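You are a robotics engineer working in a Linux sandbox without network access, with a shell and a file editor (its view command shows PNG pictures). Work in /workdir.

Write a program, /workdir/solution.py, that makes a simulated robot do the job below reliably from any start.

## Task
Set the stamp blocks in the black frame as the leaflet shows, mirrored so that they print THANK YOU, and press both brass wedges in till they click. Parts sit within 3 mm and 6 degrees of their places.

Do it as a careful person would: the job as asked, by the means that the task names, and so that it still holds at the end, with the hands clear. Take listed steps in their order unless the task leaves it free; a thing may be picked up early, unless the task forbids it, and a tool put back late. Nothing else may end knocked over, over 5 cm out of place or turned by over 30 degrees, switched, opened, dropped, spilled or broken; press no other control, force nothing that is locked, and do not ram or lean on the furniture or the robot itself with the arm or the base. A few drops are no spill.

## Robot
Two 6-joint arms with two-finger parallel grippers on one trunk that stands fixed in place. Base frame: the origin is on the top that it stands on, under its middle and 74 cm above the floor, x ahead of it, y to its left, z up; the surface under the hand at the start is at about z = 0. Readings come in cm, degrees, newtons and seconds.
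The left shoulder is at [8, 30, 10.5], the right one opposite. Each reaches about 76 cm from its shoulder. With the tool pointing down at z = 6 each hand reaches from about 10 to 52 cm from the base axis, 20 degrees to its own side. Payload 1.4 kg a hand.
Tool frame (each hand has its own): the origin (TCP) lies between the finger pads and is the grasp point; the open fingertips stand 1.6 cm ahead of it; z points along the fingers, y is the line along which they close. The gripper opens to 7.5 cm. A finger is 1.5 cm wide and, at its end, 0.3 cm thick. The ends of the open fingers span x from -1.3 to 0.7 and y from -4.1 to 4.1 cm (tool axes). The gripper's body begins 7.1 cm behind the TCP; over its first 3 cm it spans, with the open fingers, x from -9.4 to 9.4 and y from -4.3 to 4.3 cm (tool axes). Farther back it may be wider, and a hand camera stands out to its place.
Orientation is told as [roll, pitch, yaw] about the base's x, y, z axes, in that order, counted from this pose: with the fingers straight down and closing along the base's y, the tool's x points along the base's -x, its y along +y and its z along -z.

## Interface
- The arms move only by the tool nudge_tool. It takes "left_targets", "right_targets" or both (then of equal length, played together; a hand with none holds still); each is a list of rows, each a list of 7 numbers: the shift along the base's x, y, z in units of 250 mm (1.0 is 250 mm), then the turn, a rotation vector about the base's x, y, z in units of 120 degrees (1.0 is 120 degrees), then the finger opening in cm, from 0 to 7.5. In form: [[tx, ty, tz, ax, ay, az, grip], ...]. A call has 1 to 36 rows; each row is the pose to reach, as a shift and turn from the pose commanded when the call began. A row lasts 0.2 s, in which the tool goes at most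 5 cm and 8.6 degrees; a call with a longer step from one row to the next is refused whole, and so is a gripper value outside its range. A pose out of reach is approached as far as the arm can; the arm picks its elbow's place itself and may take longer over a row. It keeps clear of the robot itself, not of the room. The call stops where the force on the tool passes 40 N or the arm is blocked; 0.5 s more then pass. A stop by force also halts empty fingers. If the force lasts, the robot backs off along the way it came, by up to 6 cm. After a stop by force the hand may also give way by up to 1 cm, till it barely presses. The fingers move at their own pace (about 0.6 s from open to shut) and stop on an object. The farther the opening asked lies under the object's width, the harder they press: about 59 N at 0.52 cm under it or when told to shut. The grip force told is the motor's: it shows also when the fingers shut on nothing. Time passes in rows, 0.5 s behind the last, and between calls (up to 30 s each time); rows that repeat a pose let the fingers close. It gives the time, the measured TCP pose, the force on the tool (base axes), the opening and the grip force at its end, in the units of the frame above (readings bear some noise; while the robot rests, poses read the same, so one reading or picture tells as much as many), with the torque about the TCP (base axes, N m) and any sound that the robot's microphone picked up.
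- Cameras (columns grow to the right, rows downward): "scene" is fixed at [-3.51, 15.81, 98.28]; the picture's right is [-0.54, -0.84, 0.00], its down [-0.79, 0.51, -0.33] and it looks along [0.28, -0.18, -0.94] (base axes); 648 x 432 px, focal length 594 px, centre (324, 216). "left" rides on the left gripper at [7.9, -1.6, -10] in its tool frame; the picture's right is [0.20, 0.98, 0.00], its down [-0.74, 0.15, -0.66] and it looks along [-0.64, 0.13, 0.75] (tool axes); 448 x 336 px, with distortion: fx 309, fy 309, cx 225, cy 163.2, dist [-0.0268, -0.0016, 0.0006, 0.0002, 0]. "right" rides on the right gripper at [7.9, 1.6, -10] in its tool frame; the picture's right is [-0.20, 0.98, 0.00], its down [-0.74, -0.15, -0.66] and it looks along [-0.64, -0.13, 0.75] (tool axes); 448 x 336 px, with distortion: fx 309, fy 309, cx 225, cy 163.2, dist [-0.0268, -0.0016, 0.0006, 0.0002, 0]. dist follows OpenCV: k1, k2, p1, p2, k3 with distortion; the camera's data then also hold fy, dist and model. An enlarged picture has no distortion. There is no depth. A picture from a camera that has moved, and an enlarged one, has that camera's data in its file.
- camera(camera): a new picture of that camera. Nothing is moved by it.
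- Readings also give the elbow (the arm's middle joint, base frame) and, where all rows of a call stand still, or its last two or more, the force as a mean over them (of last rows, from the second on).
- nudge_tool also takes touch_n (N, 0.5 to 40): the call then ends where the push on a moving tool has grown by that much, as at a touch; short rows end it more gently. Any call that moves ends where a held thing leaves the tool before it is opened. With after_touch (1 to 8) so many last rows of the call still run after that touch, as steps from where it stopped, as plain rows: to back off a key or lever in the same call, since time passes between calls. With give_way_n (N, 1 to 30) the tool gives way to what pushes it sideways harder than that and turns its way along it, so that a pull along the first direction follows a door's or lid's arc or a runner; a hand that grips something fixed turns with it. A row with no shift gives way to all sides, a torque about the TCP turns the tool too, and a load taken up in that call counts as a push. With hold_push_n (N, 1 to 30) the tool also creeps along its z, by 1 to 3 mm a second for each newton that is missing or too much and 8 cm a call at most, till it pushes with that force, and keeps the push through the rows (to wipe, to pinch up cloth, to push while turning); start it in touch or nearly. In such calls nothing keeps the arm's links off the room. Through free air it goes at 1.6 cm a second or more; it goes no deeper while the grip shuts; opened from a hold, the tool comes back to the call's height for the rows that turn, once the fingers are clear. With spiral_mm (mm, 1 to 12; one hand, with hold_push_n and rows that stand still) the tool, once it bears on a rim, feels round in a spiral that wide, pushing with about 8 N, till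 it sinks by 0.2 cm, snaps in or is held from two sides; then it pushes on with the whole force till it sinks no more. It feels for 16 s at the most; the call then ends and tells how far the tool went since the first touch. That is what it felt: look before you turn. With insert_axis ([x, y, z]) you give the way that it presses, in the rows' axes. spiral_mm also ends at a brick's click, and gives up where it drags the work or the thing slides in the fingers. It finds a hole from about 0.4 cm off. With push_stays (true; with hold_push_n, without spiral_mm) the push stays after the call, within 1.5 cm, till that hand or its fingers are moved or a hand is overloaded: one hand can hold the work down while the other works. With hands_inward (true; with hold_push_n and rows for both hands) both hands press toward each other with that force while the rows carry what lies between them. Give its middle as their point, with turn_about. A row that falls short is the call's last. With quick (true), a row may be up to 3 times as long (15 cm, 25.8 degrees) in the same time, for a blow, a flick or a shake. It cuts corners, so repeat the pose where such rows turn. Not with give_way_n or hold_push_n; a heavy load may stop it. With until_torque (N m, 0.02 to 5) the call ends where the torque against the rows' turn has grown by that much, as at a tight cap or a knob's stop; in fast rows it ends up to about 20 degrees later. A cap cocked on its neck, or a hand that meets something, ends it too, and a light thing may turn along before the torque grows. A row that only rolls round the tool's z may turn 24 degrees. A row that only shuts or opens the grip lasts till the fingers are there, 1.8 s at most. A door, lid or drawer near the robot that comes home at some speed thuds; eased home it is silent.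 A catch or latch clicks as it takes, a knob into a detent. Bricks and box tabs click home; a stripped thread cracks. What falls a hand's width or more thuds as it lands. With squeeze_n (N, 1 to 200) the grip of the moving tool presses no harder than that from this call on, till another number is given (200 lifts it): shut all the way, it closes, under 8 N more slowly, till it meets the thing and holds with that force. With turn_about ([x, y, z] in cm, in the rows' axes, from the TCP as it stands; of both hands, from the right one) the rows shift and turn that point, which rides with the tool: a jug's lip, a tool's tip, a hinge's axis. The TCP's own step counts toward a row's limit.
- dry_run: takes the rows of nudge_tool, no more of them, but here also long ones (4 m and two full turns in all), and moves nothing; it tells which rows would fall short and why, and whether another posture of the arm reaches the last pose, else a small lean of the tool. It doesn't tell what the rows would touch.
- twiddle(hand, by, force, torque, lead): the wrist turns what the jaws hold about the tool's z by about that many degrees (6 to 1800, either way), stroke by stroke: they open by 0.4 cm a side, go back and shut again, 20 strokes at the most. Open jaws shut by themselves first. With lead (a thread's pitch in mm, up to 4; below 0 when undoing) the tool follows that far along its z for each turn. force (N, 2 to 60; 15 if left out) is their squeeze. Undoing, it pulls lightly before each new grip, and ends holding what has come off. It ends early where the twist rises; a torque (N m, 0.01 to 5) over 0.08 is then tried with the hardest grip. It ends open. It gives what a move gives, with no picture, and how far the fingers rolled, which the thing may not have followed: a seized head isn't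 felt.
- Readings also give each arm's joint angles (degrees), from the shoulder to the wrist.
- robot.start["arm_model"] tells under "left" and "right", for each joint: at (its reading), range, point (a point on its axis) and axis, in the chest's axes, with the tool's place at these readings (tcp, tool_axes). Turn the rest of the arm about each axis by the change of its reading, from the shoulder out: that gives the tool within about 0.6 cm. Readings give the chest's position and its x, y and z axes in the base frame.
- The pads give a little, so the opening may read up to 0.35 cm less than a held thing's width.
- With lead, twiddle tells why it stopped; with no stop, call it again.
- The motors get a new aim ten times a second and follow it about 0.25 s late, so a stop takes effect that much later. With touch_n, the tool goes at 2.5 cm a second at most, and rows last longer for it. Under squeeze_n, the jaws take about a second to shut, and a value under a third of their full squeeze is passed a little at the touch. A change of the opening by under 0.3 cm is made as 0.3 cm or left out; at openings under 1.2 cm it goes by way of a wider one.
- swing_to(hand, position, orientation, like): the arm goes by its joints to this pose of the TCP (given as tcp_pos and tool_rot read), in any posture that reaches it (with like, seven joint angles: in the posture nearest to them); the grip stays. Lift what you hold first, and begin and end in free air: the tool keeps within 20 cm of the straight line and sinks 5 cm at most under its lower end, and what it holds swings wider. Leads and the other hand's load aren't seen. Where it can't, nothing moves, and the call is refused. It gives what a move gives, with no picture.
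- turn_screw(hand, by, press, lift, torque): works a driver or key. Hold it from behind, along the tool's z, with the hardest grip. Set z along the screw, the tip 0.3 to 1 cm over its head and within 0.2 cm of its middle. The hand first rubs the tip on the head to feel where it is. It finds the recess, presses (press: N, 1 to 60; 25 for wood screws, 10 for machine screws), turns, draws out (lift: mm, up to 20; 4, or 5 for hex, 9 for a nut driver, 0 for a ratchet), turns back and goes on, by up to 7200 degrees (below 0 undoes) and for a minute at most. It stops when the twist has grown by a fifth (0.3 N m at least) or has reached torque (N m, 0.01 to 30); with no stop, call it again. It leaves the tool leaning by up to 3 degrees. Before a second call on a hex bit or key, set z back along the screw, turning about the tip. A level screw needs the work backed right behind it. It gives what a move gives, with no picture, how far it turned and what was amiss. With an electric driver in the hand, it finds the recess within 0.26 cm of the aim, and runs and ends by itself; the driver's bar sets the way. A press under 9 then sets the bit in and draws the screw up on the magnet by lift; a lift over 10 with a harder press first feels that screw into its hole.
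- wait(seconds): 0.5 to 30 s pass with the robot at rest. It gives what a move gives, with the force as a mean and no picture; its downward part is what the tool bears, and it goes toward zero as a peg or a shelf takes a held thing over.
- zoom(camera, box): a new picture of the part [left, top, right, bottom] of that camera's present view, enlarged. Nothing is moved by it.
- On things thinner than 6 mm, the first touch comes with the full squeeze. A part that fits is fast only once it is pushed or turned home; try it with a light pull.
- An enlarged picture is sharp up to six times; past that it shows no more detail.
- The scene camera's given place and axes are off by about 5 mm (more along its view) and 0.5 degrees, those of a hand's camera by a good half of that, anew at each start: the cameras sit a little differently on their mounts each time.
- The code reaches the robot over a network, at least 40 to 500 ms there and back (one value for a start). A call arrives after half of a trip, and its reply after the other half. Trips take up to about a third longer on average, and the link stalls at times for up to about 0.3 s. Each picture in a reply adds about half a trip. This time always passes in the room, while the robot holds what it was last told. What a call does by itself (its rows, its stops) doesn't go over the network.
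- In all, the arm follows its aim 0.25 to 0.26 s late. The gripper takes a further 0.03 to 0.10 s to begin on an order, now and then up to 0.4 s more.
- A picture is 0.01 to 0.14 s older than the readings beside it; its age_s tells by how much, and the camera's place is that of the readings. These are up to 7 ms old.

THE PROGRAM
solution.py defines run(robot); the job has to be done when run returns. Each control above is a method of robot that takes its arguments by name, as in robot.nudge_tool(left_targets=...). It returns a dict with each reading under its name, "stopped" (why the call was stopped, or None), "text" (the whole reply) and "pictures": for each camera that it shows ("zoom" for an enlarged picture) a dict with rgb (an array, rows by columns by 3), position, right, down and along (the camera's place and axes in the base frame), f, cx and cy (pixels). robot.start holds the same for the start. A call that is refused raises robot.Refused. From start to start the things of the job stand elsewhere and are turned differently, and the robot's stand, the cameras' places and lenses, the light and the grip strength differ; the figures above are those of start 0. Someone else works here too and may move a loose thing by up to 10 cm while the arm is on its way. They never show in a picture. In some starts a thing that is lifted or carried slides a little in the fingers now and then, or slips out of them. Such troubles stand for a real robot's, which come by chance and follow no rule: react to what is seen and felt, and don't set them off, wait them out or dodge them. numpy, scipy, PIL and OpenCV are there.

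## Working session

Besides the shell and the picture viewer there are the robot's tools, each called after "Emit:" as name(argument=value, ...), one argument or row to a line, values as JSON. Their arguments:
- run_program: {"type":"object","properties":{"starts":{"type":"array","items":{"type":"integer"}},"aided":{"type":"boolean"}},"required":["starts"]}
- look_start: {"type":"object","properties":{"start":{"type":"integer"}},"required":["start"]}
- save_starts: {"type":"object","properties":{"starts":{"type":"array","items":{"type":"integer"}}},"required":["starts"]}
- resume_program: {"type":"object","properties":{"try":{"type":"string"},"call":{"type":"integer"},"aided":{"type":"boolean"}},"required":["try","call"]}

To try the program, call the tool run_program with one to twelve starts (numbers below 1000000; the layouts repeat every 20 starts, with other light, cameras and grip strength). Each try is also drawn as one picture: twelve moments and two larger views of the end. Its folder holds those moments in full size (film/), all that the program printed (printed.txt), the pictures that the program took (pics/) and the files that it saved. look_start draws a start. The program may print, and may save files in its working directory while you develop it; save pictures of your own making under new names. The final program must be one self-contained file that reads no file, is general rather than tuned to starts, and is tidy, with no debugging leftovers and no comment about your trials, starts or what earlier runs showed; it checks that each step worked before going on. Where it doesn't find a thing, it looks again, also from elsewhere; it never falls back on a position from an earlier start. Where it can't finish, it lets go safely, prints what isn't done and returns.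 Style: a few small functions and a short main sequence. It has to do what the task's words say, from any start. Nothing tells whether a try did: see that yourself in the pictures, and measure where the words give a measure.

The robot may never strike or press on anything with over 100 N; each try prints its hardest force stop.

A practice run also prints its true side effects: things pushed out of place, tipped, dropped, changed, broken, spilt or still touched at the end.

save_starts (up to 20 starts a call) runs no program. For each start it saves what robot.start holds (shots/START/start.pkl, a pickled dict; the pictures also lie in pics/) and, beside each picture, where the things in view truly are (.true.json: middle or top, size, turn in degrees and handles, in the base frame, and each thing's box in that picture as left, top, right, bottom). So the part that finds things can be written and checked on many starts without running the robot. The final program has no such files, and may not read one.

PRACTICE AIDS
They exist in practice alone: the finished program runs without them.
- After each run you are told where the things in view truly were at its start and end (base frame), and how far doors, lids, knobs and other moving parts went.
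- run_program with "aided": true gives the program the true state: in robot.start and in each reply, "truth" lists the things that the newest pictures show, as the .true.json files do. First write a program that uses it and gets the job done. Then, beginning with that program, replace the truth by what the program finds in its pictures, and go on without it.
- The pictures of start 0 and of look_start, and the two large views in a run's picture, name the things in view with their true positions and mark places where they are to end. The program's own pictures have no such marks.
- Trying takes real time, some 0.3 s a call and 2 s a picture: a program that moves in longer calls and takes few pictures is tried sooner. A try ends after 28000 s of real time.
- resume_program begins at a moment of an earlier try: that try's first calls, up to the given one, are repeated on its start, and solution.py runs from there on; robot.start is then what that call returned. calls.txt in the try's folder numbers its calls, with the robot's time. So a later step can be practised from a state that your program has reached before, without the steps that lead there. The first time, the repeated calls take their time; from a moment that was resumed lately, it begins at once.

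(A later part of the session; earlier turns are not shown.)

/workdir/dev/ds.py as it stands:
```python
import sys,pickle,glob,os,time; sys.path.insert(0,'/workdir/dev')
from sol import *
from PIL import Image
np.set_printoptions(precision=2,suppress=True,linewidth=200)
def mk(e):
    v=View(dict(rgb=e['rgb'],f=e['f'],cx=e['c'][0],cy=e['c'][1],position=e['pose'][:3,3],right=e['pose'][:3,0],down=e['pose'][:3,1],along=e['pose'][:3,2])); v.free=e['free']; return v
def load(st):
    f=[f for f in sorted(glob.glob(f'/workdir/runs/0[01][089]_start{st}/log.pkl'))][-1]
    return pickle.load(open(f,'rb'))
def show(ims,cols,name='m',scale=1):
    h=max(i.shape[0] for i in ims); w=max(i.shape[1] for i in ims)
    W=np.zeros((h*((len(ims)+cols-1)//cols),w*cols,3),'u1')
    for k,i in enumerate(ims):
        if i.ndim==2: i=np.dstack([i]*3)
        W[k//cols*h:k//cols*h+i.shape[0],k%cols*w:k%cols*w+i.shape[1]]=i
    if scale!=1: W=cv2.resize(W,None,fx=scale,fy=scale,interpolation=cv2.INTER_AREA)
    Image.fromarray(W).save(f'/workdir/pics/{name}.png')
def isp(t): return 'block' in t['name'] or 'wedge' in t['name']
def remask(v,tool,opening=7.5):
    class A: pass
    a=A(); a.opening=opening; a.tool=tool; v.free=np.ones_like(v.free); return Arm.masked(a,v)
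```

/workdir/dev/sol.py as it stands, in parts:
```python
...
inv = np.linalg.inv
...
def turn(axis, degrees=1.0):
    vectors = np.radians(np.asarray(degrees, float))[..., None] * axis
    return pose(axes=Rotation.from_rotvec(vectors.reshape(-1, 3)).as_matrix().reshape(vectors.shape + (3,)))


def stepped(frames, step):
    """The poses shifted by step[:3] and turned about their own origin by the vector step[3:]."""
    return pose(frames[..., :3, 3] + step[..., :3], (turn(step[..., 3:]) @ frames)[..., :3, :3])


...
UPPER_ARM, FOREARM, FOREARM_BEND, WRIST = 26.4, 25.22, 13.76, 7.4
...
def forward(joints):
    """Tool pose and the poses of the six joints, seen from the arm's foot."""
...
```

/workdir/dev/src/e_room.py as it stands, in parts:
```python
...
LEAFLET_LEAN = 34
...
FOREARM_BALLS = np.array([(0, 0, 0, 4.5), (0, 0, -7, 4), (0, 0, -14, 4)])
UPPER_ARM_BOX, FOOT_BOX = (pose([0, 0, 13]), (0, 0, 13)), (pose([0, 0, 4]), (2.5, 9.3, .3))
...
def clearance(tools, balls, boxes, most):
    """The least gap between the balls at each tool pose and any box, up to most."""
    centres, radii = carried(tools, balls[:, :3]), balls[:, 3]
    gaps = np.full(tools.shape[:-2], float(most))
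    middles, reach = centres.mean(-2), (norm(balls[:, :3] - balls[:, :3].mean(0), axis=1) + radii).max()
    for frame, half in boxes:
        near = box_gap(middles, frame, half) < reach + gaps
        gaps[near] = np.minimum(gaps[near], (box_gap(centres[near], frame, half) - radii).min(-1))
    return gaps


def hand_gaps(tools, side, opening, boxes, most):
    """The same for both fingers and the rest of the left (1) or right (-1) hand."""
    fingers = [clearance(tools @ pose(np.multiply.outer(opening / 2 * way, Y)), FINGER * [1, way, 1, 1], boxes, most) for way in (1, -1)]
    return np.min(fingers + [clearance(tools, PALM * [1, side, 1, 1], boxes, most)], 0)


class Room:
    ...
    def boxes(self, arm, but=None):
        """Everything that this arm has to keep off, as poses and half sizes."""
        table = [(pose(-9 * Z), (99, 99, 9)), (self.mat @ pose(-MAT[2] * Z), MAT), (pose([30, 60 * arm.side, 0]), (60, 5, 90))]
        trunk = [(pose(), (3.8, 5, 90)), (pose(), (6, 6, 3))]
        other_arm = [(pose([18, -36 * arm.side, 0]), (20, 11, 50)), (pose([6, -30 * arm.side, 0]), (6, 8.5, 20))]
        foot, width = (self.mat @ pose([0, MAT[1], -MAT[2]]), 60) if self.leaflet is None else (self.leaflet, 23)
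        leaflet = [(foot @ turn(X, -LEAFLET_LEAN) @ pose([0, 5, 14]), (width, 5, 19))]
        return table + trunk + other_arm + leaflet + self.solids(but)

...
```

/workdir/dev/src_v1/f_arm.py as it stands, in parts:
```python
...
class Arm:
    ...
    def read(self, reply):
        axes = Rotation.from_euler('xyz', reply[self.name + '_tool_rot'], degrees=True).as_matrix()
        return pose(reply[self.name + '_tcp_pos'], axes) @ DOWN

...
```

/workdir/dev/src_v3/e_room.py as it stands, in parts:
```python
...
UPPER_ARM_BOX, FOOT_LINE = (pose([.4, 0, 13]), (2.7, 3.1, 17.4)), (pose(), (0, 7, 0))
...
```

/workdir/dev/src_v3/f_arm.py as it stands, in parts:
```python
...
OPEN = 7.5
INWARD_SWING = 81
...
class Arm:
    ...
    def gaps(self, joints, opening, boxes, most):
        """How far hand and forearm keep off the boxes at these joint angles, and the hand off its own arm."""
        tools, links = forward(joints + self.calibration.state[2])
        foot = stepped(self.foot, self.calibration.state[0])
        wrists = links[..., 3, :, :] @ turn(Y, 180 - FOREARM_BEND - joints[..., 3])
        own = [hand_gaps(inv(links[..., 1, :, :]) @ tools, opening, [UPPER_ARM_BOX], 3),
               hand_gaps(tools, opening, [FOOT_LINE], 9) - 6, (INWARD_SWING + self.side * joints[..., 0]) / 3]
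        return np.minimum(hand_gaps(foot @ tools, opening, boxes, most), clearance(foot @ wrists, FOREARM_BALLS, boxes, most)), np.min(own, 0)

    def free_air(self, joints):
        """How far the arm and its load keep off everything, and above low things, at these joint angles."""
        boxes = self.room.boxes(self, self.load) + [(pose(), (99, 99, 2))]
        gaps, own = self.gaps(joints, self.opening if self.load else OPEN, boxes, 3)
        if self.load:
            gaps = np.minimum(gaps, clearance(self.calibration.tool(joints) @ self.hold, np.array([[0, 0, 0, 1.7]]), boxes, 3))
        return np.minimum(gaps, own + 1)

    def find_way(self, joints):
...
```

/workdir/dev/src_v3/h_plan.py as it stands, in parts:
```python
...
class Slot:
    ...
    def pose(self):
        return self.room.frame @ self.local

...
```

```bash
cd /workdir; cat dev/src/h_plan.py dev/src/i_work.py dev/src/j_main.py
```

```text
# ---------------------------------------------------------------- planning grips and stops

HOVER = 4.0
PLAY = 1.1
STOP_COST = 2.5


class Slot:
    """The place of one part in the frame."""

    def __init__(self, room, row, index):
        self.room, self.row, self.name = room, row, ROWS[row][index]
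        x, half = 1.6 * index - CHANNEL[0], (WEDGE if self.name == 'wedge' else BLOCK).half
        self.local = pose([x + half[0] + .012 * index, CHANNEL_Y[row], half[2]])

    @property
    def pose(self):
        return self.room.frame @ self.local

    def takes(self, part):
        return part.sure and part.name == self.name


def grips(shape):
    """Tool poses in a part's axes, and what each costs for the little that its pads cover."""
    closings = np.array([turn(Z, 0), turn(Z, 180), turn(Z, 90), turn(Z, -90), turn(X, 90), turn(X, -90)])
    leans = np.r_[0:360:15, 37.5:360:90, 52.5:360:90]
    axes = (closings[:, None] @ turn(Y, leans) @ DOWN).reshape(-1, 4, 4)
    middles = np.clip(-np.multiply.outer([0, .6, 1.3], axes[:, :3, 2]), .32 - shape.half, shape.half - .32)
    tools = (pose(middles) @ axes @ pose([-.07, 0, .5 - TIP])).reshape(-1, 4, 4)
    x, z = lattice(np.arange(-3, .7, .1), np.arange(-1.5, TIP, .1)).T
    pad = np.c_[x, 0 * x, z][x > -.55 - .9 * (TIP - z)]
    covered = (np.abs(carried(tools, pad)) < shape.half).all(-1).sum(1) * .01
    return tools[covered > .6], 1 / covered[covered > .6]


GRIPS = {shape: grips(shape) for shape in (BLOCK, WEDGE)}


def width(shape, grip):
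    return 2 * np.abs(grip[..., :3, 1]) @ shape.half


def backed_off(tools, distance=HOVER):
    return pose(distance * unit(Z - tools[..., :3, 2])) @ tools


def strain(arm, part, frames, grip, more_boxes=()):
    """What it costs to hold a part at these poses by these grips; infinite where that can't be done."""
    tools, (least, steepest) = frames @ grip, (.12, 56) if len(grip) > 1 else (-.1, 62)
    lean = np.degrees(np.arccos(np.clip(-tools[..., 2, 2], -1, 1)))
    cost, ok = (lean / 45) ** 2, lean < steepest
    for failure in arm.failures:
        cost += 2 * (norm(tools[..., :3, 3] - failure[:3, 3], axis=-1) < 1.5) * ((tools * failure)[..., :3, :3].sum((-1, -2)) > 2.9)
    if ok.any():
        joints = arm.calibration.joints_for(np.array([tools[ok], backed_off(tools[ok])]), rough=True)
        room_left = joint_room(joints).min(0)
        cost[ok] += 4 * (1 - room_left.clip(0, 18) / 18) ** 2
        ok[ok] = room_left > 3
    if ok.any():
        opening = np.broadcast_to(width(part.shape, grip) + PLAY, ok.shape)[ok]
        gaps, own = arm.gaps(joints[0, room_left > 3], opening, arm.room.boxes(arm, part) + list(more_boxes), .5)
        cost[ok] += .08 / gaps.clip(.05) + 2 * (1 - own / 3) ** 2
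        ok[ok] = (gaps > least) & (own > -.5)
    return np.where(ok, cost, np.inf)


def seating_strain(arm, part, slot, grip):
    """The same for a part in its slot, flipped as each of its twins; the fingers must not touch its neighbour."""
    neighbours = [(other.pose, other.shape.half + [-.15, .9, 0]) for other in arm.room.parts
                  if other.seated and norm(other.place - slot.pose[:3, 3]) < 2.5]
    return np.where(np.abs(grip[:, 1, 1]) > .9, 1.5 * strain(arm, part, slot.pose @ part.twins[:, None], grip, neighbours), np.inf)


def stops(room, part):
    """Poses on free spots of the mat: upright or, for a part that isn't, also lying."""
    places = carried(room.mat, lattice(np.arange(-20, 20.1, 2), np.arange(-9, 9.1, 2), [1.2]))
    gaps = np.min([box_gap(places, *box) for box in room.solids(part)], 0)
    merits, chosen = gaps.clip(0, 4.5) - norm(places - (room.frame[:3, 3] + part.place) / 2, axis=1) / 20, []
    for _ in range(7):
        chosen.append(places[merits.argmax()])
        merits[norm(places - chosen[-1], axis=1) < 7] -= 3
    rests = [pose()] + ([turn(X, 90), turn(X, -90), turn(Y, 90), turn(Y, -90)] if part.pose[2, 2] < .8 else [])
    frames = (pose(np.array(chosen))[:, None, None] @ turn(Z, np.arange(0, 360, 30))[:, None] @ np.array(rests)).reshape(-1, 4, 4)
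    frames[:, 2, 3] = MAT[2] + np.abs(frames[:, 2, :3]) @ part.shape.half
    return frames


def onward(arms, part, slot, frames):
    """What it costs to get a part into its slot by way of a stop: from each of these, and held by each arm and grip."""
    tools, weakness = GRIPS[part.shape]
    table = np.array([strain(arm, part, frames[:, None], tools) for arm in arms])
    direct, held = np.array([seating_strain(arm, part, slot, tools).min(0) for arm in arms]), np.inf
    for _ in range(4):
        resting = STOP_COST + (table + (weakness + np.minimum(direct, held))[:, None]).min((0, 2))
        held = (table + resting[:, None]).min(1)
    return resting, held


def choose_grip(arms, part, slot):
    """The arm and the tool pose with which to take a part for the cheapest way to its slot."""
    tools, weakness = GRIPS[part.shape]
    here = np.array([weakness + strain(arm, part, part.pose, tools)
                     + norm(between(arm.tool, backed_off(part.pose @ tools)) / np.repeat([5, 30], 3), axis=1).clip(0, .6)
                     for arm in arms])
    rest = np.array([seating_strain(arm, part, slot, tools).min(0) + (0 if slot.takes(part) else np.inf) for arm in arms])
    if (here + rest).min() > here.min() + STOP_COST + 1:
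        rest = np.minimum(rest, onward(arms, part, slot, stops(arms[0].room, part))[1])
    side, best = np.unravel_index((here + rest).argmin(), here.shape)
    if np.isinf((here + rest).min()):
        raise Trouble('there is no room for the fingers')
    return arms[side], part.pose @ tools[best]


def choose_place(arms, arm, slot):
    """The stop at which to set down the part in the hand, or None if it can go straight to its slot."""
    part, grip = arm.load, inv(arm.hold)[None]
    direct = seating_strain(arm, part, slot, grip)[:, 0] + (0 if slot.takes(part) else np.inf)
    if direct.min() > STOP_COST + 1:
        frames = stops(arm.room, part)
        total = strain(arm, part, frames, grip) + onward(arms, part, slot, frames)[0].clip(0, 99)
        if total.min() < direct.min():
            return frames[total.argmin()]
    if np.isinf(direct.min()):
        raise Trouble('the part cannot be set down')
    return None


# ---------------------------------------------------------------- handling

def locate(arms, name):
    """The loose part of this name that was seen last, or else one that has to be stood up before it can be read."""
    room = arms[0].room

    def loose(wanted):
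        return [part for part in room.parts[::-1] if part.name == wanted and not part.seated]

    for part in loose(None) if not loose(name) else []:
        examine(arms, part)
    if not loose(name):
        survey(arms, lambda: loose(name), room.lost_at)
    for part in loose(name) + loose(None):
        examine(arms, part)
        if part in loose(name) + loose(None):
            return part
    raise Trouble('it was not found')


def plan_grip(arms, part, slot):
    """Hovers over a part till a close look bears out the plan; gives the arm and the tool pose for the grip."""
    looked = None
    for _ in range(5):
        arm, tool = choose_grip(arms, part, slot)
        if looked is arm and apart(arm.tool, backed_off(tool)) < 1.4:
            return arm, tool
        arm.hover(tool, backed_off(tool))
        scan(arm)
        looked = arm
        if measure(arm, part.place, part) is not part:
            arm.room.forget(part)
            raise Trouble('the part is not where it was')
        if part.name not in (slot.name, None):
            raise Trouble('this is another block')
    raise Trouble('the part cannot be made out')


def take(arms, part, slot):
    """Grips a part, checks that by the finger opening and lifts it. Gives the arm."""
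    arm, tool = plan_grip(arms, part, slot)
    planned = inv(tool) @ part.pose
    size = width(part.shape, inv(planned))
    arm.goal, arm.retreat = tool, backed_off(tool)
    arm.set_grip(size + PLAY)
    arm.reach(backed_off(tool, 2), .25)
    arm.reach(tool, .12)
    arm.hold = stepped(planned, between(planned, inv(arm.tool) @ part.pose) * [1, 0, 1, 0, 1, 0])
    arm.set_grip(0)
    if not -.45 < arm.opening - size < .2:
        arm.set_grip(size + PLAY)
        raise Trouble('the fingers did not close on the part')
    arm.load = part
    arm.withdraw()
    return arm


def see_load(arm):
    """Measures how the part sits between the fingers, where it may have slid."""
    part, view, tool = arm.load, arm.close_up(arm.load.place), arm.tool
    view.free[:] = 1
    axes = np.kron(np.eye(2), tool[:3, :3])
    spread = axes @ np.diag([.12, .15, .2, 1, 1, 1]) ** 2 @ axes.T
    near_finger = pose([-2, np.sign(arm.mount[1, 3]) * (arm.opening / 2 + .95), -2.5])
    fits = [fit(view, part.shape, start @ arm.hold, spread, .25, [(start @ near_finger, (2.7, 1.1, 4.1))])
            for start in tool @ pose(np.outer([-.15, 0, .15], Y))]
    arm.hold = inv(tool) @ max(fits, key=lambda entry: entry[1])[0]
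    return [entry[1] for entry in fits]


def release(arm):
    arm.let_up()
    part, arm.load, arm.retreat = arm.load, None, backed_off(arm.tool)
    arm.set_grip(width(part.shape, inv(arm.hold)) + PLAY)
    arm.withdraw()


def put_down(arm, stop):
    """Sets the part in the hand down at a stop and looks at it there."""
    part = arm.load
    arm.hover(stop @ inv(arm.hold), backed_off(stop @ inv(arm.hold)))
    scan(arm)
    see_load(arm)
    tool = stop @ inv(arm.hold)
    if np.isinf(strain(arm, part, stop, inv(arm.hold)[None])) or min(box_gap(stop[:3, 3], *box) for box in arm.room.solids(part)) < 1.8:
        raise Trouble('the part cannot be set down there')
    arm.retreat = backed_off(tool)
    arm.reach(pose(.7 * Z) @ tool, .3)
    arm.glide([pose(-.1 * Z) @ tool], [-Z], .15)
    release(arm)
    part.seen_from = part.seen_from[:0]
    measure(arm, part.place, part)


WAYS_IN = {  # along, across, up, roll; the push along, across, up
    BLOCK: np.array([(.45, .25, .8, 8, 0, 0, -1.5), (.45, -.25, .8, 8, 0, -2, -1.5), (.45, -.2, .1, 8, 0, -.5, -3), (.45, 0, 0, 0, 0, 0, -1)]),
    WEDGE: np.array([(0, .25, 1.4, 8, -1, 0, 0), (0, .25, .8, 8, -1, 0, -1.5), (0, -.25, .8, 8, -1, -2, -1.5),
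                     (0, -.2, .25, 8, -.5, -.5, -4), (0, 0, .15, 0, 0, 0, -3)])}


def sink(arm, slot, tool, way):
    """Lands one edge of the part in the channel, slides that edge to the wall and lets the part sink along it."""
    arm.reach(tool(.45, *way[0, 1:2], 3, way[0, 3]), .4)
    arm.reach(tool(.45, *way[0, 1:2], 1.6, way[0, 3]), .2)
    arm.glide([tool(*row) for row in way[:, :4]], way[:, 4:] @ slot.pose[:3, :3].T, .2)
    return arm.load.place[2] - slot.pose[2, 3] < .55


def insert(arms, arm, slot):
    """Sets the part in the hand into its channel and slides it up to its neighbour."""
    part = arm.load
    twin = part.twins[seating_strain(arm, part, slot, inv(arm.hold)[None]).argmin()]

    def tool(along, across, up, roll=0):
        return slot.pose @ pose([along, across, up]) @ turn(X, roll) @ twin @ inv(arm.hold)

    arm.hover(tool(0, 0, 0), tool(.45, 0, 3.8))
    measure_frame(arms, arm)
    see_load(arm)
    if np.isinf(seating_strain(arm, part, slot, inv(arm.hold)[None]).min()):
        raise Trouble('the part has slid in the fingers')
    arm.retreat = tool(.45, 0, 3.8)
    if not sink(arm, slot, tool, WAYS_IN[part.shape]):
        raise Trouble('the part did not go into the channel')
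    if part.shape is BLOCK:
        arm.glide([tool(-.1, 0, .05)], [-1.5 * slot.pose[:3, 0]], .2)
    release(arm)
    part.pose = slot.pose @ twin


def sits(arm, part, slot):
    """Looks whether a part stands in its slot and shows the right sign the right way round."""
    view, hiders, sights = arm.close_up(part.place), arm.room.solids(but=part), []
    for shift in (0, .3, .6, .9):
        found, support, _ = fit(view, part.shape, pose(shift * slot.pose[:3, 0]) @ part.pose, np.diag([.12, .12, .05, 1.5, 1.5, 1.5]) ** 2, .2, hiders)
        sign = part.match(view, found, hiders)[NAMES.index(slot.name)] if part.shape is BLOCK else 0
        sights.append((support + .45 * sign - .2 * shift, norm(found[:3, 3] - part.place)))
    sits.last = max(sights)
    return max(sights)[0] > .15 and max(sights)[1] < .42


def check_seat(arms, arm, part, slot):
    """Counts a part as seated if it looks so from where the hand is, or else from above."""
    if not sits(arm, part, slot):
        arm = look_at(arms, part.place, lambda eyes: unit(eyes - part.place)[:, 2].clip(0, .85) ** 2)
        arm.look()
        if not sits(arm, part, slot):
            measure(arm, part.place, part)
            raise Trouble('the part does not sit in its slot')
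    part.seated = True


def press(arms, slot):
    """Pushes a wedge down with the shut fingertips, harder each time, till it clicks."""
    room = arms[0].room
    wedge = min(room.parts, key=lambda part: norm(part.place - slot.pose[:3, 3]))
    tips = pose([.1, 0, WEDGE.half[2]]) @ turn(Z, np.arange(0, 360, 90)) @ DOWN @ pose([-.07, 0, -TIP])
    costs = np.array([strain(arm, wedge, pose(Z) @ slot.pose, tips) + .3 * (arm is not room.busy) for arm in arms])
    side, best = np.unravel_index(costs.argmin(), costs.shape)
    arm = arms[side]

    def tool(up):
        return pose(up * Z) @ slot.pose @ tips[best]

    arm.hover(tool(1), tool(3))
    measure_frame(arms, arm)
    arm.retreat = tool(3)
    arm.set_grip(0)
    arm.reach(tool(.7), .15)
    arm.glide([tool(.1)], [-2 * Z], .2)
    for force in (15, 21, 27, 33, 39):
        if room.clicks <= slot.row:
            arm.glide([pose(-.1 * Z) @ arm.tool], [-force * Z])
    arm.withdraw()
    if room.clicks <= slot.row:
        raise Trouble('it did not click')


def advance(arms, slot):
    """Takes the part for a slot one step on: into the slot or to a stop. Tells whether it is in."""
    arm = next((arm for arm in arms if arm.load), None) or take(arms, locate(arms, slot.name), slot)
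    part, stop = arm.load, choose_place(arms, arm, slot)
    if stop is not None:
        put_down(arm, stop)
        return False
    insert(arms, arm, slot)
    check_seat(arms, arm, part, slot)
    return True


def keep_trying(arms, step, slot):
    """Repeats a step till it is done; a goal at which it fails is shunned from then on."""
    for _ in range(12):
        for arm in arms:
            arm.goal = None
        try:
            if step(arms, slot) is not False:
                return
        except Trouble as trouble:
            print(f'{slot.name}: {trouble}')
            for arm in arms:
                arm.failures += [] if arm.goal is None else [arm.goal]
    raise Trouble(f'the {slot.name} could not be set')


def get_bearings(arms):
    room = arms[0].room
    for arm in arms:
        arm.park()
    room.views.append(View(arms[0].robot.camera(camera='scene')['pictures']['scene']))
    survey(arms, lambda: False)
    room.find_frame()
    room.find_leaflet()
    room.parts = [part for part in room.parts if room.on_table(part.place) and box_gap(part.place, room.frame, FRAME.half) > 0]


def clear_away(arms):
    """Sets down whatever is still held and takes the hands away."""
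    for arm in sorted(arms, key=lambda arm: arm is not arm.room.busy):
        for _ in range(3):
            try:
                if arm.load:
                    frames = stops(arm.room, arm.load)
                    put_down(arm, frames[strain(arm, arm.load, frames, inv(arm.hold)[None]).argmin()])
                if arm is arm.room.busy:
                    arm.park()
            except Trouble:
                arm.failures += [] if arm.goal is None else [arm.goal]


def run(robot):
    room = Room(find_mat(View(robot.start['pictures']['scene'])))
    arms = [Arm(robot, name, room) for name in ('left', 'right')]
    slots = [Slot(room, row, index) for row, index in np.ndindex(2, 6)]
    try:
        get_bearings(arms)
        while slots:
            keep_trying(arms, advance, slots[0])
            if slots[0].name == 'wedge':
                keep_trying(arms, press, slots[0])
            slots.pop(0)
    except Trouble as trouble:
        print(f'Not done: {", ".join(slot.name for slot in slots)} ({trouble})')
    clear_away(arms)
```

```bash
cd /workdir; cat dev/dbg.py dev/x_dbg.py dev/build.py dev/t_plan.py dev/t_plan3.py; diff dev/src_v3/e_room.py dev/src/e_room.py
```

```text
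# development logging only: wraps the solution's functions (exec'd into its namespace)
import time as _t, pickle as _p, functools as _f, traceback as _tb
np.set_printoptions(precision=2, suppress=True, linewidth=220)
_S = dict(t=0, depth=0, truth=None, W=None, n=0, room=None, zooms=[], calls=0)
def _log(*a):
    with open('dbg.txt', 'a') as f: print('%4d %5.0f' % (_S['calls'], _S['t']), ' ' * _S['depth'], *a, file=f)
class _Robot:
    def __init__(s, r): s.r = r; s.start = r.start; s.Refused = r.Refused
    def __getattr__(s, n):
        def call(**k):
            x = getattr(s.r, n)(**k); _S['t'] = x.get('time_s', _S['t']); _S['calls'] += 1
            if x.get('truth') is not None and x.get('pictures'): _S['truth'] = x['truth']
            if x.get('stopped'): _log('STOPPED', x['stopped'])
            if n == 'nudge_tool':
                _S['reply'] = x
                for line in x['text'].splitlines():
                    if line and not line.startswith(('left_', 'right_', 'chest', 'time_s', 'left joints', 'right joints', 'truth', 'stopped', 'stops so far')): _log('TEXT', line[:300])
            return x
        return call
def _true(frame, name=('block', 'wedge')):
    if not _S['truth'] or _S['W'] is None: return ''
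    T = [t for t in _S['truth'] if any(n in t['name'] for n in name)]
    if not T: return 'no truth'
    P = carried(_S['W'], np.array([t['centre'] for t in T], float)); i = norm(P - frame[:3, 3], axis=1).argmin(); t = T[i]
    F = inv(_S['W']) @ frame; c = F[:3, 3] + (.1 * F[:3, 2] if 'wedge' not in t['name'] else 0)
    return 'err %s yaw %.0f/%s tilt %.0f/%s' % (c - t['centre'], np.degrees(np.arctan2(F[1, 0], F[0, 0])), t['yaw'], np.degrees(np.arccos(F[2, 2].clip(-1, 1))), t['tilt'])
def _save(view, items, tag):
    im = view.rgb.copy()
    for shape, T in items:
        p, h, w = shape.edges(T, view.eye)
        for a, b in zip(view.pixels((p - h * .5)[w > 0]), view.pixels((p + h * .5)[w > 0])):
            cv2.line(im, tuple(int(x) for x in (a * 16).clip(-1e5, 1e5)), tuple(int(x) for x in (b * 16).clip(-1e5, 1e5)), (255, 0, 0), 1, cv2.LINE_AA, 4)
    im[cv2.morphologyEx(view.free, cv2.MORPH_GRADIENT, np.ones((2, 2))) > 0] = (0, 160, 0)
    cv2.putText(im, '%d %s' % (_S['calls'], tag), (4, 16), 0, .5, (255, 255, 255), 1)
    cv2.imwrite('d%04d_%s.jpg' % (_S['calls'], tag.split()[0]), im[..., ::-1])
def _keep(kind, view, **k):
    with open('views.pkl', 'ab') as f:
        _p.dump(dict(kind=kind, call=_S['calls'], f=view.focal, c=view.centre, pose=view.pose, free=np.packbits(view.free), truth=_S['truth'], W=_S['W'],
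                     png=cv2.imencode('.png', view.rgb)[1], **k), f)
def _wrap(owner, name, before=None, after=None):
    g = globals(); fn = getattr(owner, name) if owner else g.get(name)
    if fn is None: return
    @_f.wraps(fn)
    def w(*a, **k):
        if before: before(*a, **k); _S['depth'] += 1
        try: r = fn(*a, **k)
        except Trouble as e:
            if not getattr(e, 'told', 0): e.told = 1; _log('TROUBLE in', name, e)
            raise
        finally:
            if before: _S['depth'] -= 1
        if after: after(r, *a, **k)
        return r
    setattr(owner, name, w) if owner else g.__setitem__(name, w)
def _ln(T): return 'lean %.0f' % (np.degrees(np.arccos(-T[2, 2].clip(-1, 1))) * np.sign(-T[2, 0]))
def _pt(p): return None if p is None else '%s%s %s up%s ev%s' % (p.name, '' if p.sure else '?', p.place, p.pose[2, :3].round(1), p.evidence.max(1))
def _a_pic(r, *a, **k): _S['view'] = r
_wrap(Arm, 'picture', None, _a_pic)
def _a_find(r, view, room, place, hiders, known=None):
    _S['found'] = r; _save(view, [(r[2], r[3])], 'm %.2f %.2f' % r[:2]); _keep('find', view, place=place, hiders=hiders, mat=room.mat, frame=room.frame, known=known and (known.shape is WEDGE, known.pose))
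_wrap(None, 'find_part', None, _a_find)
_wrap(None, 'measure', None, lambda r, arm, place, known=None: _log('measure', 'known' if known else 'new', 'm %.2f sh %.2f' % _S['found'][:2], _pt(r) or place, _true(_S['found'][3])))
def _a_look(r, arm):
    d = np.trace(arm.calibration.doubt()[:3, :3]) ** .5
    if d > .5 or arm.doubts: _log('look', arm.name, 'doubt %.2f' % d, 'doubts', arm.doubts)
_wrap(Arm, 'look', None, _a_look)
for _n in ('survey', 'examine', 'put_down', 'clear_away', 'inspect'):
    _wrap(None, _n, lambda *a, _n=_n, **k: _log(_n, *[_pt(x) for x in a if isinstance(x, Part)]))
_wrap(None, 'keep_trying', lambda arms, step, slot: _log('====', step.__name__, slot.name, 'cpu %.0f' % _t.process_time()))
_wrap(None, 'advance', lambda *a: _S.pop('slot', 0))
_wrap(None, 'take', lambda arms, part, slot: _log('take', _pt(part)), lambda r, *a: _log('taken', r.name, 'opening', r.opening))
_wrap(None, 'choose_grip', None, lambda r, arms, part, slot: _log('grip', r[0].name, _ln(r[1]), 'pad', carried(inv(part.pose) @ r[1], np.array([[.07, 0, 1.1]]))[0], 'axis', np.abs((inv(part.pose) @ r[1])[:3, 1]).argmax(), r[0].calibration.joints_for(r[1]).round()))
_wrap(None, 'choose_place', None, lambda r, arms, arm, slot: _log('place', 'slot' if r is None else (r[:3, 3], r[2, :3].round(), _ln(r @ inv(arm.hold)))))
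def _b_seat(arms, arm, slot): _S['slot'] = slot; _log('insert', arm.name, _ln(slot.pose @ inv(arm.hold)))
_wrap(None, 'insert', _b_seat, lambda r, *a: _S.pop('slot', 0))
def _b_press(arms, slot): _S['slot'] = slot; _log('press')
_wrap(None, 'press', _b_press, lambda r, *a: _S.pop('slot', 0))
def _a_check(r, arm, part, slot):
    _log('check', r, np.array(_sits0.last), slot.name, 'TRUE', _true(slot.pose)); _save(_S['view'], [(part.shape, part.pose)], 'check')
    _keep('check', _S['view'], expect=part.pose, hiders=arm.room.solids(part), wedge=part.shape is WEDGE, name=slot.name)
_wrap(None, 'sits', None, _a_check); _sits0 = sits
def _b_load(arm): _S['hold'] = arm.hold
def _a_load(r, arm):
    _log('see_load', np.array(r) if r else '', 'change', between(_S['hold'], arm.hold), _true(arm.tool @ arm.hold)); _save(_S['view'], [(arm.load.shape, arm.tool @ arm.hold)], 'load')
    _keep('load', _S['view'], tool=arm.tool, hold=_S['hold'], wedge=arm.load.shape is WEDGE, name=arm.load.name, opening=arm.opening)
_wrap(None, 'see_load', _b_load, _a_load)
def _b_frame(arms, arm): _S['frame'] = arm.room.frame
def _a_frame(r, arms, arm):
    view = _S['view']
    _log('frame', 'sup %.2f sh %.2f' % fit(view, FRAME, arm.room.frame, np.diag([.5, .5, .02, .1, .1, 3]) ** 2, .4, arm.room.solids(FRAME))[1:], between(_S['frame'], arm.room.frame)[[0, 1, 5]], _true(arm.room.frame, ('frame',))); _save(view, [(FRAME, arm.room.frame)], 'frame')
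    _keep('frame', view, frame=_S['frame'], hiders=arm.room.solids(FRAME))
_wrap(None, 'measure_frame', _b_frame, _a_frame)
def _a_nudge(r, arm, commands, **k):
    if 'slot' in _S and (arm.retreat is not None or k):
        s = _S['slot'].pose; L = inv(s) @ (arm.load.pose if arm.load else arm.tool @ pose([.07, 0, TIP]))
        L = L @ FLIPS[1] if L[0, 0] < 0 else L
        _log('at' if arm.load else 'tip', between(pose(), L) if arm.load else L[:3, 3], 'F', (np.array(_S['reply'][arm.name + '_contact_force']) @ s[:3, :3]).round(1), len(commands), k or '')
_wrap(Arm, 'nudge', None, _a_nudge)
def _b_reach(arm, tool, within): _S['c0'] = _S['calls']
def _a_reach(r, arm, tool, within):
    if within <= .12 and 'slot' not in _S: _log('reach', _S['calls'] - _S['c0'], between(arm.tool, tool))
_wrap(Arm, 'reach', _b_reach, _a_reach)
_run = run
def run(robot):
    r = _Robot(robot); tr = robot.start.get('truth')
    if tr:
        mc = [t for t in tr if t['name'] == 'craft mat'][0]['centre']
        _S['W'] = find_mat(View(robot.start['pictures']['scene'])) @ inv(pose([mc[0], mc[1], .6]) @ turn(Z, -90))
    try: _run(r)
    except Exception: _log(_tb.format_exc()); raise
    _log('end cpu %.0f' % _t.process_time())


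exec(open('/workdir/dev/dbg.py').read())
import glob,sys
s=''.join(open(f).read() for f in sorted(glob.glob('/workdir/dev/src/*.py'))).rstrip()+'\n'
open('/workdir/dev/sol.py','w').write(s)
if len(sys.argv)>1: open('/workdir/solution.py','w').write(s+(open(sys.argv[1]).read() if sys.argv[1]!='final' else ''))
from ds import *
from multiprocessing import Pool
import sol
cv2.setNumThreads(1)
class R: pass
def true_part(t,W):
    """pose guess from truth (lying parts: from fits)"""
def world(st):
    D=load(st); S=pickle.load(open(f'/workdir/shots/{st}/start.pkl','rb')); r=R(); r.start=S
    room=Room(D['mat']); room.views=[remask(mk(e),e['tool']) for e in D['log']]; room.find_frame(); room.find_leaflet()
    last={}
    for x in pickle.load(open('mar.pkl','rb')):
        if x['st']==st and not x['rej']: last[x['i']]=x
    for x in last.values():
        p=Part(WEDGE if x['name']=='wedge' else BLOCK,D['W']@x['pose']); p.evidence=x['ev']; p.evidence[0,NAMES.index(x['name']) if p.shape is BLOCK else 0]+=2; room.parts.append(p)
    return room,[Arm(r,n,room) for n in ('left','right')]
def one(st):
    room,arms=world(st); out=[]; U=[]; loose=list(room.parts)
    for ri,row in enumerate(ROWS):
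        for k,name in enumerate(row):
            c=[p for p in loose if p.name==name] or [p for p in loose if p.shape is (WEDGE if k==5 else BLOCK) and p.name=='K']
            slot=Slot(room,ri,k)
            if not c:
                p=Part(BLOCK,slot.pose); p.seated=True; room.parts.append(p); continue
            p=c[0]; loose.remove(p); slot.name=p.name; s=f'{name}'; t0=time.time()
            for n in range(5):
                try:
                    arm,tool=choose_grip(arms,p,slot); arm.load=p; arm.hold=inv(tool)@p.pose
                    goal=choose_place(arms,arm,slot); fin=goal is None; goal=slot.pose if fin else goal; T=goal@inv(arm.hold); arm.load=None
                except Trouble as e: s+=' !!'+str(e)+str(p.place); break
                ln=lambda T: np.degrees(np.arccos(-T[2,2].clip(-1,1)))*np.sign(-T[2,0])
                s+=f' {arm.name[0]}{ln(tool):.0f}>{ln(T):.0f}'; g=inv(p.pose)@tool; U.append((p.shape is WEDGE,np.abs(g[:3,1]).argmax(),fin,*np.round(carried(g,np.array([[.07,0,1.1]]))[0],1)+0)); p.pose=goal
                if fin: break
            p.pose=slot.pose; p.seated=True; out.append((s,n,time.time()-t0))
    return out,U
if __name__=='__main__':
    print({k.half[0]:len(v[0]) for k,v in GRIPS.items()})
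    O=Pool(2).map(one,range(20))
    O=[o[0] for o in O]
    for st,o in enumerate(O): print(st,' | '.join(x[0] for x in o if x[1]>0 or '!' in x[0] or '45' in x[0]))
    A=np.array([x[1:] for o in O for x in o]); print(np.bincount(A[:,0].astype(int)),A[:,1].mean(),A[:,1].max())
from t_plan import *
room,arms=world(2); arm=arms[0]
print(arm.foot[:3,3]); out=[]
for p in room.parts:
    if p.place[0]<15 and p.place[1]>20:
        print(p.name,p.pose[:3].round(2))
        tools=p.pose@GRIPS[p.shape][0]; lean=np.degrees(np.arccos(-tools[:,2,2].clip(-1,1)))
        J=arm.calibration.joints_for(np.array([tools,backed_off(tools)]),rough=True); jr=joint_room(J).min(0)
        ok=(lean<70)&(jr>0); tools=tools[ok]; j=J[0,ok]; op=width(p.shape,GRIPS[p.shape][0][ok])+PLAY
        g,o=arm.gaps(j,op,room.boxes(arm,p),.5)
        T,K=forward(j+arm.calibration.state[2]); up=hand_gaps(inv(K[:,1])@T,op,[UPPER_ARM_BOX],3)
        F=np.min([clearance(T@pose(np.multiply.outer(op/2*s,Y)),FINGER*[1,s,1,1],[FOOT_LINE],9) for s in (1,-1)],0)-6
        i=np.argsort(-o-99*(g>0))[:10]
        print(np.c_[lean[ok]*np.sign(-tools[:,2,0]),jr[ok],g,o,up,F,j][i])
        out.append((j[i],op[i]))
pickle.dump(out,open('l2.pkl','wb'))
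8c8
<     balls = []
---
>     balls = [(-9.2, 1.8, -5.4, .3)]
11,12c11,12
<         back = np.interp(z, (-5.5, -2.9, 0, TIP), (-9, -4.6, -2, -.55))
<         balls += [(x, radius + .04 * (TIP - z), z, radius) for x in np.linspace(back + 1.3 * radius, .7 - radius, 3)]
---
>         back = np.interp(z, (-5.2, TIP), (-9.4, -.55)) + 1.6 * radius
>         balls += [(x, radius + .04 * (TIP - z), z, radius) for x in np.linspace(back, .7 - radius, 3)]
17,19c17,18
< PALM = np.array([(x, y, -7.7, 1.6) for x in (-8.2, -4.4, -.7) for y in (-3.2, 0, 3.2)]
<                 + [(-4.4, 0, -11.5, 3.4), (-4.4, 0, -17, 4.8), (4, 0, -11.7, 2), (8.7, 1.2, -11, 2), (8.7, -1.2, -11, 2)])
< UPPER_ARM_BOX, FOOT_LINE = (pose([.4, 0, 13]), (2.7, 3.1, 17.4)), (pose(), (0, 7, 0))
---
> PALM = np.array([(x, y, -7.7, 1.9) for x in (-8.2, -4.4, -.7) for y in (-3.2, 0, 3.2)]
>                 + [(-4.4, 0, -11.5, 3.7), (-4.4, 0, -17, 4.4), (4, -.8, -11.7, 2), (8.6, -1.5, -11.5, 2)])
20a20
> UPPER_ARM_BOX, FOOT_BOX = (pose([0, 0, 13]), (0, 0, 13)), (pose([0, 0, 4]), (2.5, 9.3, .3))
39,42c39,42
< def hand_gaps(tools, opening, boxes, most):
<     """The same for both fingers and for the rest of the hand, which is given more room."""
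<     fingers = [clearance(tools @ pose(np.multiply.outer(opening / 2 * side, Y)), FINGER * [1, side, 1, 1], boxes, most) for side in (1, -1)]
<     return np.min(fingers + [clearance(tools, PALM, boxes, most + .3) - .3], 0)
---
> def hand_gaps(tools, side, opening, boxes, most):
>     """The same for both fingers and the rest of the left (1) or right (-1) hand."""
>     fingers = [clearance(tools @ pose(np.multiply.outer(opening / 2 * way, Y)), FINGER * [1, way, 1, 1], boxes, most) for way in (1, -1)]
>     return np.min(fingers + [clearance(tools, PALM * [1, side, 1, 1], boxes, most)], 0)
```

```bash
cd /workdir; cat dev/t_dry9.py; cat dev/t_touch.py | head -80; cat dev/x_geo.py | head -120; cat dev/x_sink.py
```

```text
from ds import *
from scipy.optimize import least_squares
np.set_printoptions(precision=2,suppress=True,linewidth=220)
Bq,Bo,Oq,Oo=pickle.load(open('dry3.pkl','rb'))
def prep(q):
    T,K=forward(q); return T,inv(K[:,1])@T
PB,PO=prep(Bq),prep(Oq)
def gaps(x,P,op):
    return np.array([hand_gaps(P[0],1,op,[(pose(x[0]*Z),np.abs(x[1:4]))],30)-x[4],hand_gaps(P[1],1,op,[(pose([x[5],0,x[6]+15]),(abs(x[7]),abs(x[8]),15))],30)-x[9]])
x0=np.array([4,2.5,9.3,.3,1.5,0,0,.3,.3,4.])
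def res(x): return np.r_[gaps(x,PB,Bo[:,1]).min(0),gaps(x,PO,Oo[:,1]).min(0).clip(None,-.5)+.5,(x-x0)*.3]
x=least_squares(res,x0,loss='soft_l1',f_scale=.3,max_nfev=40).x; print(x)
g=gaps(x,PB,Bo[:,1])
for i in (0,1): print((g.argmin(0)==i).sum(),np.percentile(g.min(0)[g.argmin(0)==i],[1,5,25,50,75,95,99]))
ok,bad=pickle.load(open('dry.pkl','rb'))
print(np.percentile(gaps(x,prep(ok),7.5).min(0),[0,.1,1,5]))
class R: start=pickle.load(open('/workdir/shots/0/start.pkl','rb'))
gb=gaps(x,prep(bad),7.5).min(0); print(len(bad),(gb<.5).sum()); print(np.c_[bad,gb][(gb>.5)&(bad[:,0]>-81)])
from ds import *
np.set_printoptions(precision=2,suppress=True,linewidth=200)
for st in (9,12,4):
    for name,lean,roll,op,rows in pickle.load(open(f'../runs/018_start{st}/touch.pkl','rb')):
        corner=np.array([[-9.6,4.6,-6],[-9.6,-4.6,-6]] if lean<0 else [[9.9,2.9,-9.8],[9.9,-2.9,-9.8]])
        h=np.array([carried(r[1],corner)[:,2].min()-.6 for r in rows]); F=np.array([r[2][2] for r in rows])
        print(st,name[0],lean,roll,op,' '.join('%.2f(%.0f%s)'%(a,f,'L'+r[4][0].split()[2][0]+r[4][0].split()[-2] if r[4] else '') for a,f,r in zip(h,F,rows)))

import pickle, os
def dry(robot, arms, seed):
    rng = np.random.default_rng(seed); log = []
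    for a in arms: a.park()
    for k in range(1300):
        a = arms[k % 2]
        while True:
            r, az = rng.uniform(4, 19), np.radians(rng.uniform(-110, 30) * a.side)
            out = np.array([np.cos(az), np.sin(az), 0])
            T = pose(a.foot[:3, 3] + r * out + .5 * Z) @ turn(Z, rng.uniform(-180, 180)) @ turn(Y, rng.uniform(0, 55)) @ turn(Z, rng.uniform(-180, 180)) @ DOWN
            way = (Z * rng.uniform(0, 10) + out * rng.uniform(0, 10)); way = 11 * unit(way)
            Ts = pose(np.linspace(1, 0, 23)[:, None] * way) @ T
            q = backward(inv(a.foot) @ Ts)
            if joint_room(q).min() > 2 and a.gaps(q[:1], 7.5, [], 3)[1][0] > .5 and a.gaps(q[-1:], 7.5, [], 3)[1][0] < 1: break
        qs = np.r_[a.joints + np.linspace(0, 1, 14)[1:-1, None] * (q[0] - a.joints), q]
        steps = between(a.command, a.foot @ forward(qs)[0]) / np.repeat([25, 120], 3); grip = rng.choice([3., 3., 7.5])
        try: t = robot.dry_run(**{a.name + '_targets': np.c_[steps, np.full(len(steps), grip)].tolist()})['text']
        except robot.Refused as e: t = 'REFUSED ' + str(e)
        log.append((a.name, a.foot, qs, grip, t))
        if k == 650:
            for a in arms: a.set_grip(3.)
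    pickle.dump(log, open('dry.pkl', 'wb'))

def touch(robot, arms):
    room = arms[0].room; get_bearings(arms); log = []; rng = np.random.default_rng(1)
    texts = []
    class Rb:
        Refused = robot.Refused
        def __getattr__(s, n):
            def call(**k):
                x = getattr(robot, n)(**k); texts.append(x); return x
            return call
    for arm in arms:
        arm.robot = Rb()
        for lean, roll, op in ((-42, 0, 3.1), (-55, 0, 3.1), (-70, 0, 3.1), (-45, 15, 3.1), (-45, -15, 3.1), (-45, 15, 7.5), (57, 0, 3.1), (70, 0, 3.1), (60, 15, 3.1), (60, -15, 3.1)):
            corner = np.array([[-9.6, 4.6, -6], [-9.6, -4.6, -6]] if lean < 0 else [[9.9, 2.9, -9.8], [9.9, -2.9, -9.8]])
            n = 30000
            T = pose(np.c_[rng.uniform(15, 45, n), rng.uniform(-35, 35, n), np.zeros(n)]) @ turn(Z, rng.uniform(-180, 180, n)) @ turn(X, roll) @ turn(Y, -lean) @ DOWN
            C = carried(T, corner); T[:, 2, 3] = .6 - C[..., 2].min(1)
            ok = (np.abs(carried(inv(room.mat), C)[..., :2]) < MAT[:2] - 2).all((1, 2)); T = T[ok]
            q = arm.calibration.joints_for(T); q2 = arm.calibration.joints_for(pose(5 * Z) @ T); ok = (joint_room(q) > 8) & (joint_room(q2) > 4); T, q = T[ok], q[ok]
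            if not len(T): continue
            g, own = arm.gaps(q, op, room.boxes(arm)[2:], 3); best = np.minimum(g, own).argmax()
            if min(g[best], own[best]) < 1.5: continue
            T = T[best]
            try:
                arm.hover(T, pose(4 * Z) @ T); arm.look(); arm.retreat = pose(4 * Z) @ T; arm.set_grip(op); arm.reach(pose(2 * Z) @ T, .3)
                c0 = arm.command; rows = []
                for d in np.arange(.3, 4.3, .3):
                    arm.nudge([pose(-d * Z) @ c0] * 2); x = texts[-1]
                    rows.append((d, arm.tool, x[arm.name + '_contact_force'], x[arm.name + '_moment'], [l for l in x['text'].splitlines() if 'leant' in l]))
                    if x[arm.name + '_contact_force'][2] > 9: break
                arm.nudge([c0] * 2); log.append((arm.name, lean, roll, op, rows)); arm.withdraw()
            except Trouble as e: print(lean, roll, e)
            pickle.dump(log, open('touch.pkl', 'wb'))

def run(robot):
    room = Room(find_mat(View(robot.start['pictures']['scene'])))
    arms = [Arm(robot, name, room) for name in ('left', 'right')]
    st = int(os.getcwd().split('start')[-1])
    dry(robot, arms, st) if st in (13, 14) else touch(robot, arms)

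exec(open('/workdir/dev/dbg.py').read())
_sink = sink; _rng = np.random.default_rng()
def sink(arm, slot, tool, way):
    wedge = arm.load.shape is WEDGE
    for k in range(3 if wedge else 1):
        roll, fy, fz, off, fx = _rng.choice([4, 8, 8, 11]), _rng.choice([.5, 1, 1.5]), _rng.choice([.5, 1, 1.5]), _rng.choice([-.15, 0, .15]), _rng.choice([.5, 1, 2])
        w = way * [1, 1, 1, roll / 8, fx, fy, fz] + [0, off, 0, 0, 0, 0, 0]; w[-1, 1] = 0
        ok = _sink(arm, slot, tool, w); z = arm.load.place[2] - slot.pose[2, 3]
        keep = arm.retreat; arm.let_up(); arm.reach(tool(0.2 if wedge else .45, 0, 2), .5); arm.withdraw(); arm.retreat = keep
        before = arm.room.frame; measure_frame(None, arm); moved = between(before, arm.room.frame); see_load(arm)
        _log('TRIAL', int(wedge), arm.name, roll, fy, fz, off, fx, int(ok), '%.2f %.2f %.2f' % (z, norm(moved[:2]), moved[5]))
    ok = _sink(arm, slot, tool, way); _log('TRIAL', int(wedge), arm.name, 8, 1, 1, 0, 1, int(ok), '%.2f 0 0' % (arm.load.place[2] - slot.pose[2, 3]))
    return ok
```

```bash
cd /workdir; python3 - <<'EOF'
import re
def sub(f,a,b,n=1):
    s=open(f).read(); assert s.count(a)>=1,(f,a); open(f,'w').write(s.replace(a,b) if n==0 else s.replace(a,b,n))
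sub('dev/src/e_room.py',"UPPER_ARM_BOX, FOOT_BOX = (pose([0, 0, 13]), (0, 0, 13)), (pose([0, 0, 4]), (2.5, 9.3, .3))",
 "UPPER_ARM_CORE, FOOT_CORE = (pose(14.2 * Z), (.2, .25, 15)), (pose(3.75 * Z), (1.5, 8.3, 0))")
sub('dev/src/e_room.py',"leaflet = [(foot @ turn(X, -LEAFLET_LEAN) @ pose([0, 5, 14]), (width, 5, 19))]",
 "leaflet = [(foot @ turn(X, -LEAFLET_LEAN) @ pose([0, 4, 14]), (width, 5, 19))]")
sub('dev/src/f_arm.py','''        """How far hand and forearm keep off the boxes at these joint angles, and the hand off its own arm."""
        tools, links = forward(joints + self.calibration.state[2])
        foot = stepped(self.foot, self.calibration.state[0])
        wrists = links[..., 3, :, :] @ turn(Y, 180 - FOREARM_BEND - joints[..., 3])
        own = [hand_gaps(inv(links[..., 1, :, :]) @ tools, opening, [UPPER_ARM_BOX], 3),
               hand_gaps(tools, opening, [FOOT_LINE], 9) - 6, (INWARD_SWING + self.side * joints[..., 0]) / 3]
        return np.minimum(hand_gaps(foot @ tools, opening, boxes, most), clearance(foot @ wrists, FOREARM_BALLS, boxes, most)), np.min(own, 0)
''','''        """How far hand and forearm keep off the boxes at these joint angles."""
        tools, links = forward(joints + self.calibration.state[2])
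        foot = stepped(self.foot, self.calibration.state[0])
        wrists = links[..., 3, :, :] @ turn(Y, 180 - FOREARM_BEND - joints[..., 3])
        return np.minimum(hand_gaps(foot @ tools, self.side, opening, boxes, most), clearance(foot @ wrists, FOREARM_BALLS, boxes, most))

    def own_gaps(self, joints, opening):
        """How much nearer the robot would let the hand come to its own upper arm, its foot or the trunk."""
        tools, links = forward(joints)
        return np.min([hand_gaps(inv(links[..., 1, :, :]) @ tools, self.side, opening, [UPPER_ARM_CORE], 6.9) - 3.9,
                       hand_gaps(tools, self.side, opening, [FOOT_CORE], 5.75) - 2.75, (INWARD_SWING + self.side * joints[..., 0]) / 3], 0)
''')
sub('dev/src/f_arm.py','''        gaps, own = self.gaps(joints, self.opening if self.load else OPEN, boxes, 3)
''','''        opening = self.opening if self.load else OPEN
        gaps = np.minimum(self.gaps(joints, opening, boxes, 3), self.own_gaps(joints, opening) + 1)
''')
sub('dev/src/f_arm.py','''        return np.minimum(gaps, own + 1)
''','''        return gaps
''')
sub('dev/src/h_plan.py','''        gaps, own = arm.gaps(joints[0, room_left > 3], opening, arm.room.boxes(arm, part) + list(more_boxes), .5)
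        cost[ok] += .08 / gaps.clip(.05) + 2 * (1 - own / 3) ** 2
        ok[ok] = (gaps > least) & (own > -.5)
''','''        down, over = joints[:, room_left > 3]
        gaps = arm.gaps(down, opening, arm.room.boxes(arm, part) + list(more_boxes), .5)
        own = np.minimum(arm.own_gaps(down, opening), arm.own_gaps(over, OPEN))
        cost[ok] += .08 / gaps.clip(.05) + 3 * (1 - own / 2).clip(0) ** 2
        ok[ok] = (gaps > least) & (own > -.4)
''')
sub('dev/src/h_plan.py',"leans = np.r_[0:360:15, 37.5:360:90, 52.5:360:90]","leans = np.add.outer([0, 15, 30, 36, 40, 50, 54, 60, 75], [0, 90, 180, 270]).ravel()")
EOF
python3 dev/build.py; cd dev; export OMP_NUM_THREADS=1 OPENBLAS_NUM_THREADS=1; time python3 t_plan.py
```

```text
{np.float64(0.8): 648, np.float64(0.65): 648}
0 wedge l0>0 r-36>54 | U l0>0 l0>0 | Y l0>0 l0>0 | heart r-0>0 l50>-40 r30>30 | wedge l-0>0 r-36>54
1 K l15>15 l15>15 | A l15>15 r30>30 | T l-0>0 r30>30 | wedge l41>-30 r30>30 | Y l0>0 l0>0 | wedge l0>0 r-36>54
2 N l15>15 l0>0 | H !!there is no room for the fingers[12.09 25.99  0.8 ] | wedge !!there is no room for the fingers[13.38 29.83  0.97] | wedge l27>0 r-36>54
3 N l-0>0 l0>0 | wedge l50>-40 l0>0 | heart r15>15 l0>0 | wedge r50>-40 l0>0
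4 K r15>15 r-36>54 r15>15 | A l-0>0 r30>30 | H l-0>0 r30>30 | wedge l0>0 r50>-40 | U l15>15 r30>30 | Y r-36>54 r30>30 | wedge l21>15 r-36>54
5 N r15>15 r30>30 | T l-36>54 r30>30 | wedge l25>-15 r50>-40 | O l-0>0 r30>30 | heart r0>0 r30>30 | wedge r-0>0 r-36>54
6 N l0>0 l0>0 | H l-0>0 l0>0 | wedge l-15>-15 r-36>54 | heart r-36>54 l0>0 | wedge l0>0 r-36>54
7 H l-0>0 r30>30 | wedge l-0>0 r-36>54 | O r-5>15 r30>30 | Y l0>0 l0>0 | heart r15>15 r30>30 | wedge l-36>54 r30>30
8 A r15>15 l0>0 | wedge r41>-40 r30>30 | Y r-36>54 l0>0
9 A r15>15 l50>-40 l0>0 | wedge l-0>0 l-36>54 l0>0 | U l15>15 l0>0 | Y l15>15 l0>0 | wedge l32>-36 l0>0
10 N r-0>0 l0>0 | A r15>15 l0>0 | T l0>0 r30>30 | wedge l-2>-36 r-36>54 | flower r-36>54 l0>0 | O r0>0 l0>0 | wedge l-0>0 r-36>54
11 N r0>0 r30>30 | T l0>0 l-36>54 r30>30 | wedge l-26>0 r-36>54 | O r-15>-15 r-36>54 r30>30 | Y r-36>-36 r30>30 | wedge r-0>0 r-36>54
12 K l15>15 r-40>50 r15>15 | N r-0>0 l0>0 | A r15>15 r30>30 | T l-0>0 r30>30 | wedge r15>15 r-36>54 | O r0>0 l0>0 | Y l0>0 l-40>50 l0>0 | heart r0>0 r30>30
13 N r30>30 l-36>54 l0>0 | T l-0>0 r30>30 | wedge l45>-40 r36>36 | Y r-0>0 r30>30 | heart r0>0 r30>30 | wedge r-0>0 r-36>54
14 K l0>0 r0>0 | wedge l-0>0 r-36>54 | Y r0>0 r30>30
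15 K r-0>0 r15>15 | H l0>0 r30>30 | wedge l30>30 r-36>54 | O r-0>0 r30>30 | heart r-0>0 r30>30 | wedge l-0>0 r-36>54
16 K l0>0 l-40>50 | N r15>15 l0>0 | H l-36>54 l0>0 | T l-30>-30 l50>-40 l0>0 | wedge l19>-15 r-36>54 | Y r-0>0 r-36>54
17 T l0>0 r30>30 | wedge l-0>0 r-36>54 | U l-0>0 l0>0 | Y r15>15 l0>0 | heart r-0>0 r30>30 | wedge r0>0 r-36>54
18 A l0>0 l0>0 | wedge l15>15 r-36>54 | O l0>0 l0>0 | Y r-0>0 l0>0 | heart r-0>0 l0>0 | wedge r0>0 l-36>54 l0>0
19 N r15>15 l0>0 | wedge l0>0 l-36>54 r30>30 | heart r0>0 r30>30 | wedge r22>-15 r-36>54
[118  95  12] 1.9622392400105795 11.462363719940186
real	4m7.665s
user	7m44.001s
sys	0m19.121s
```

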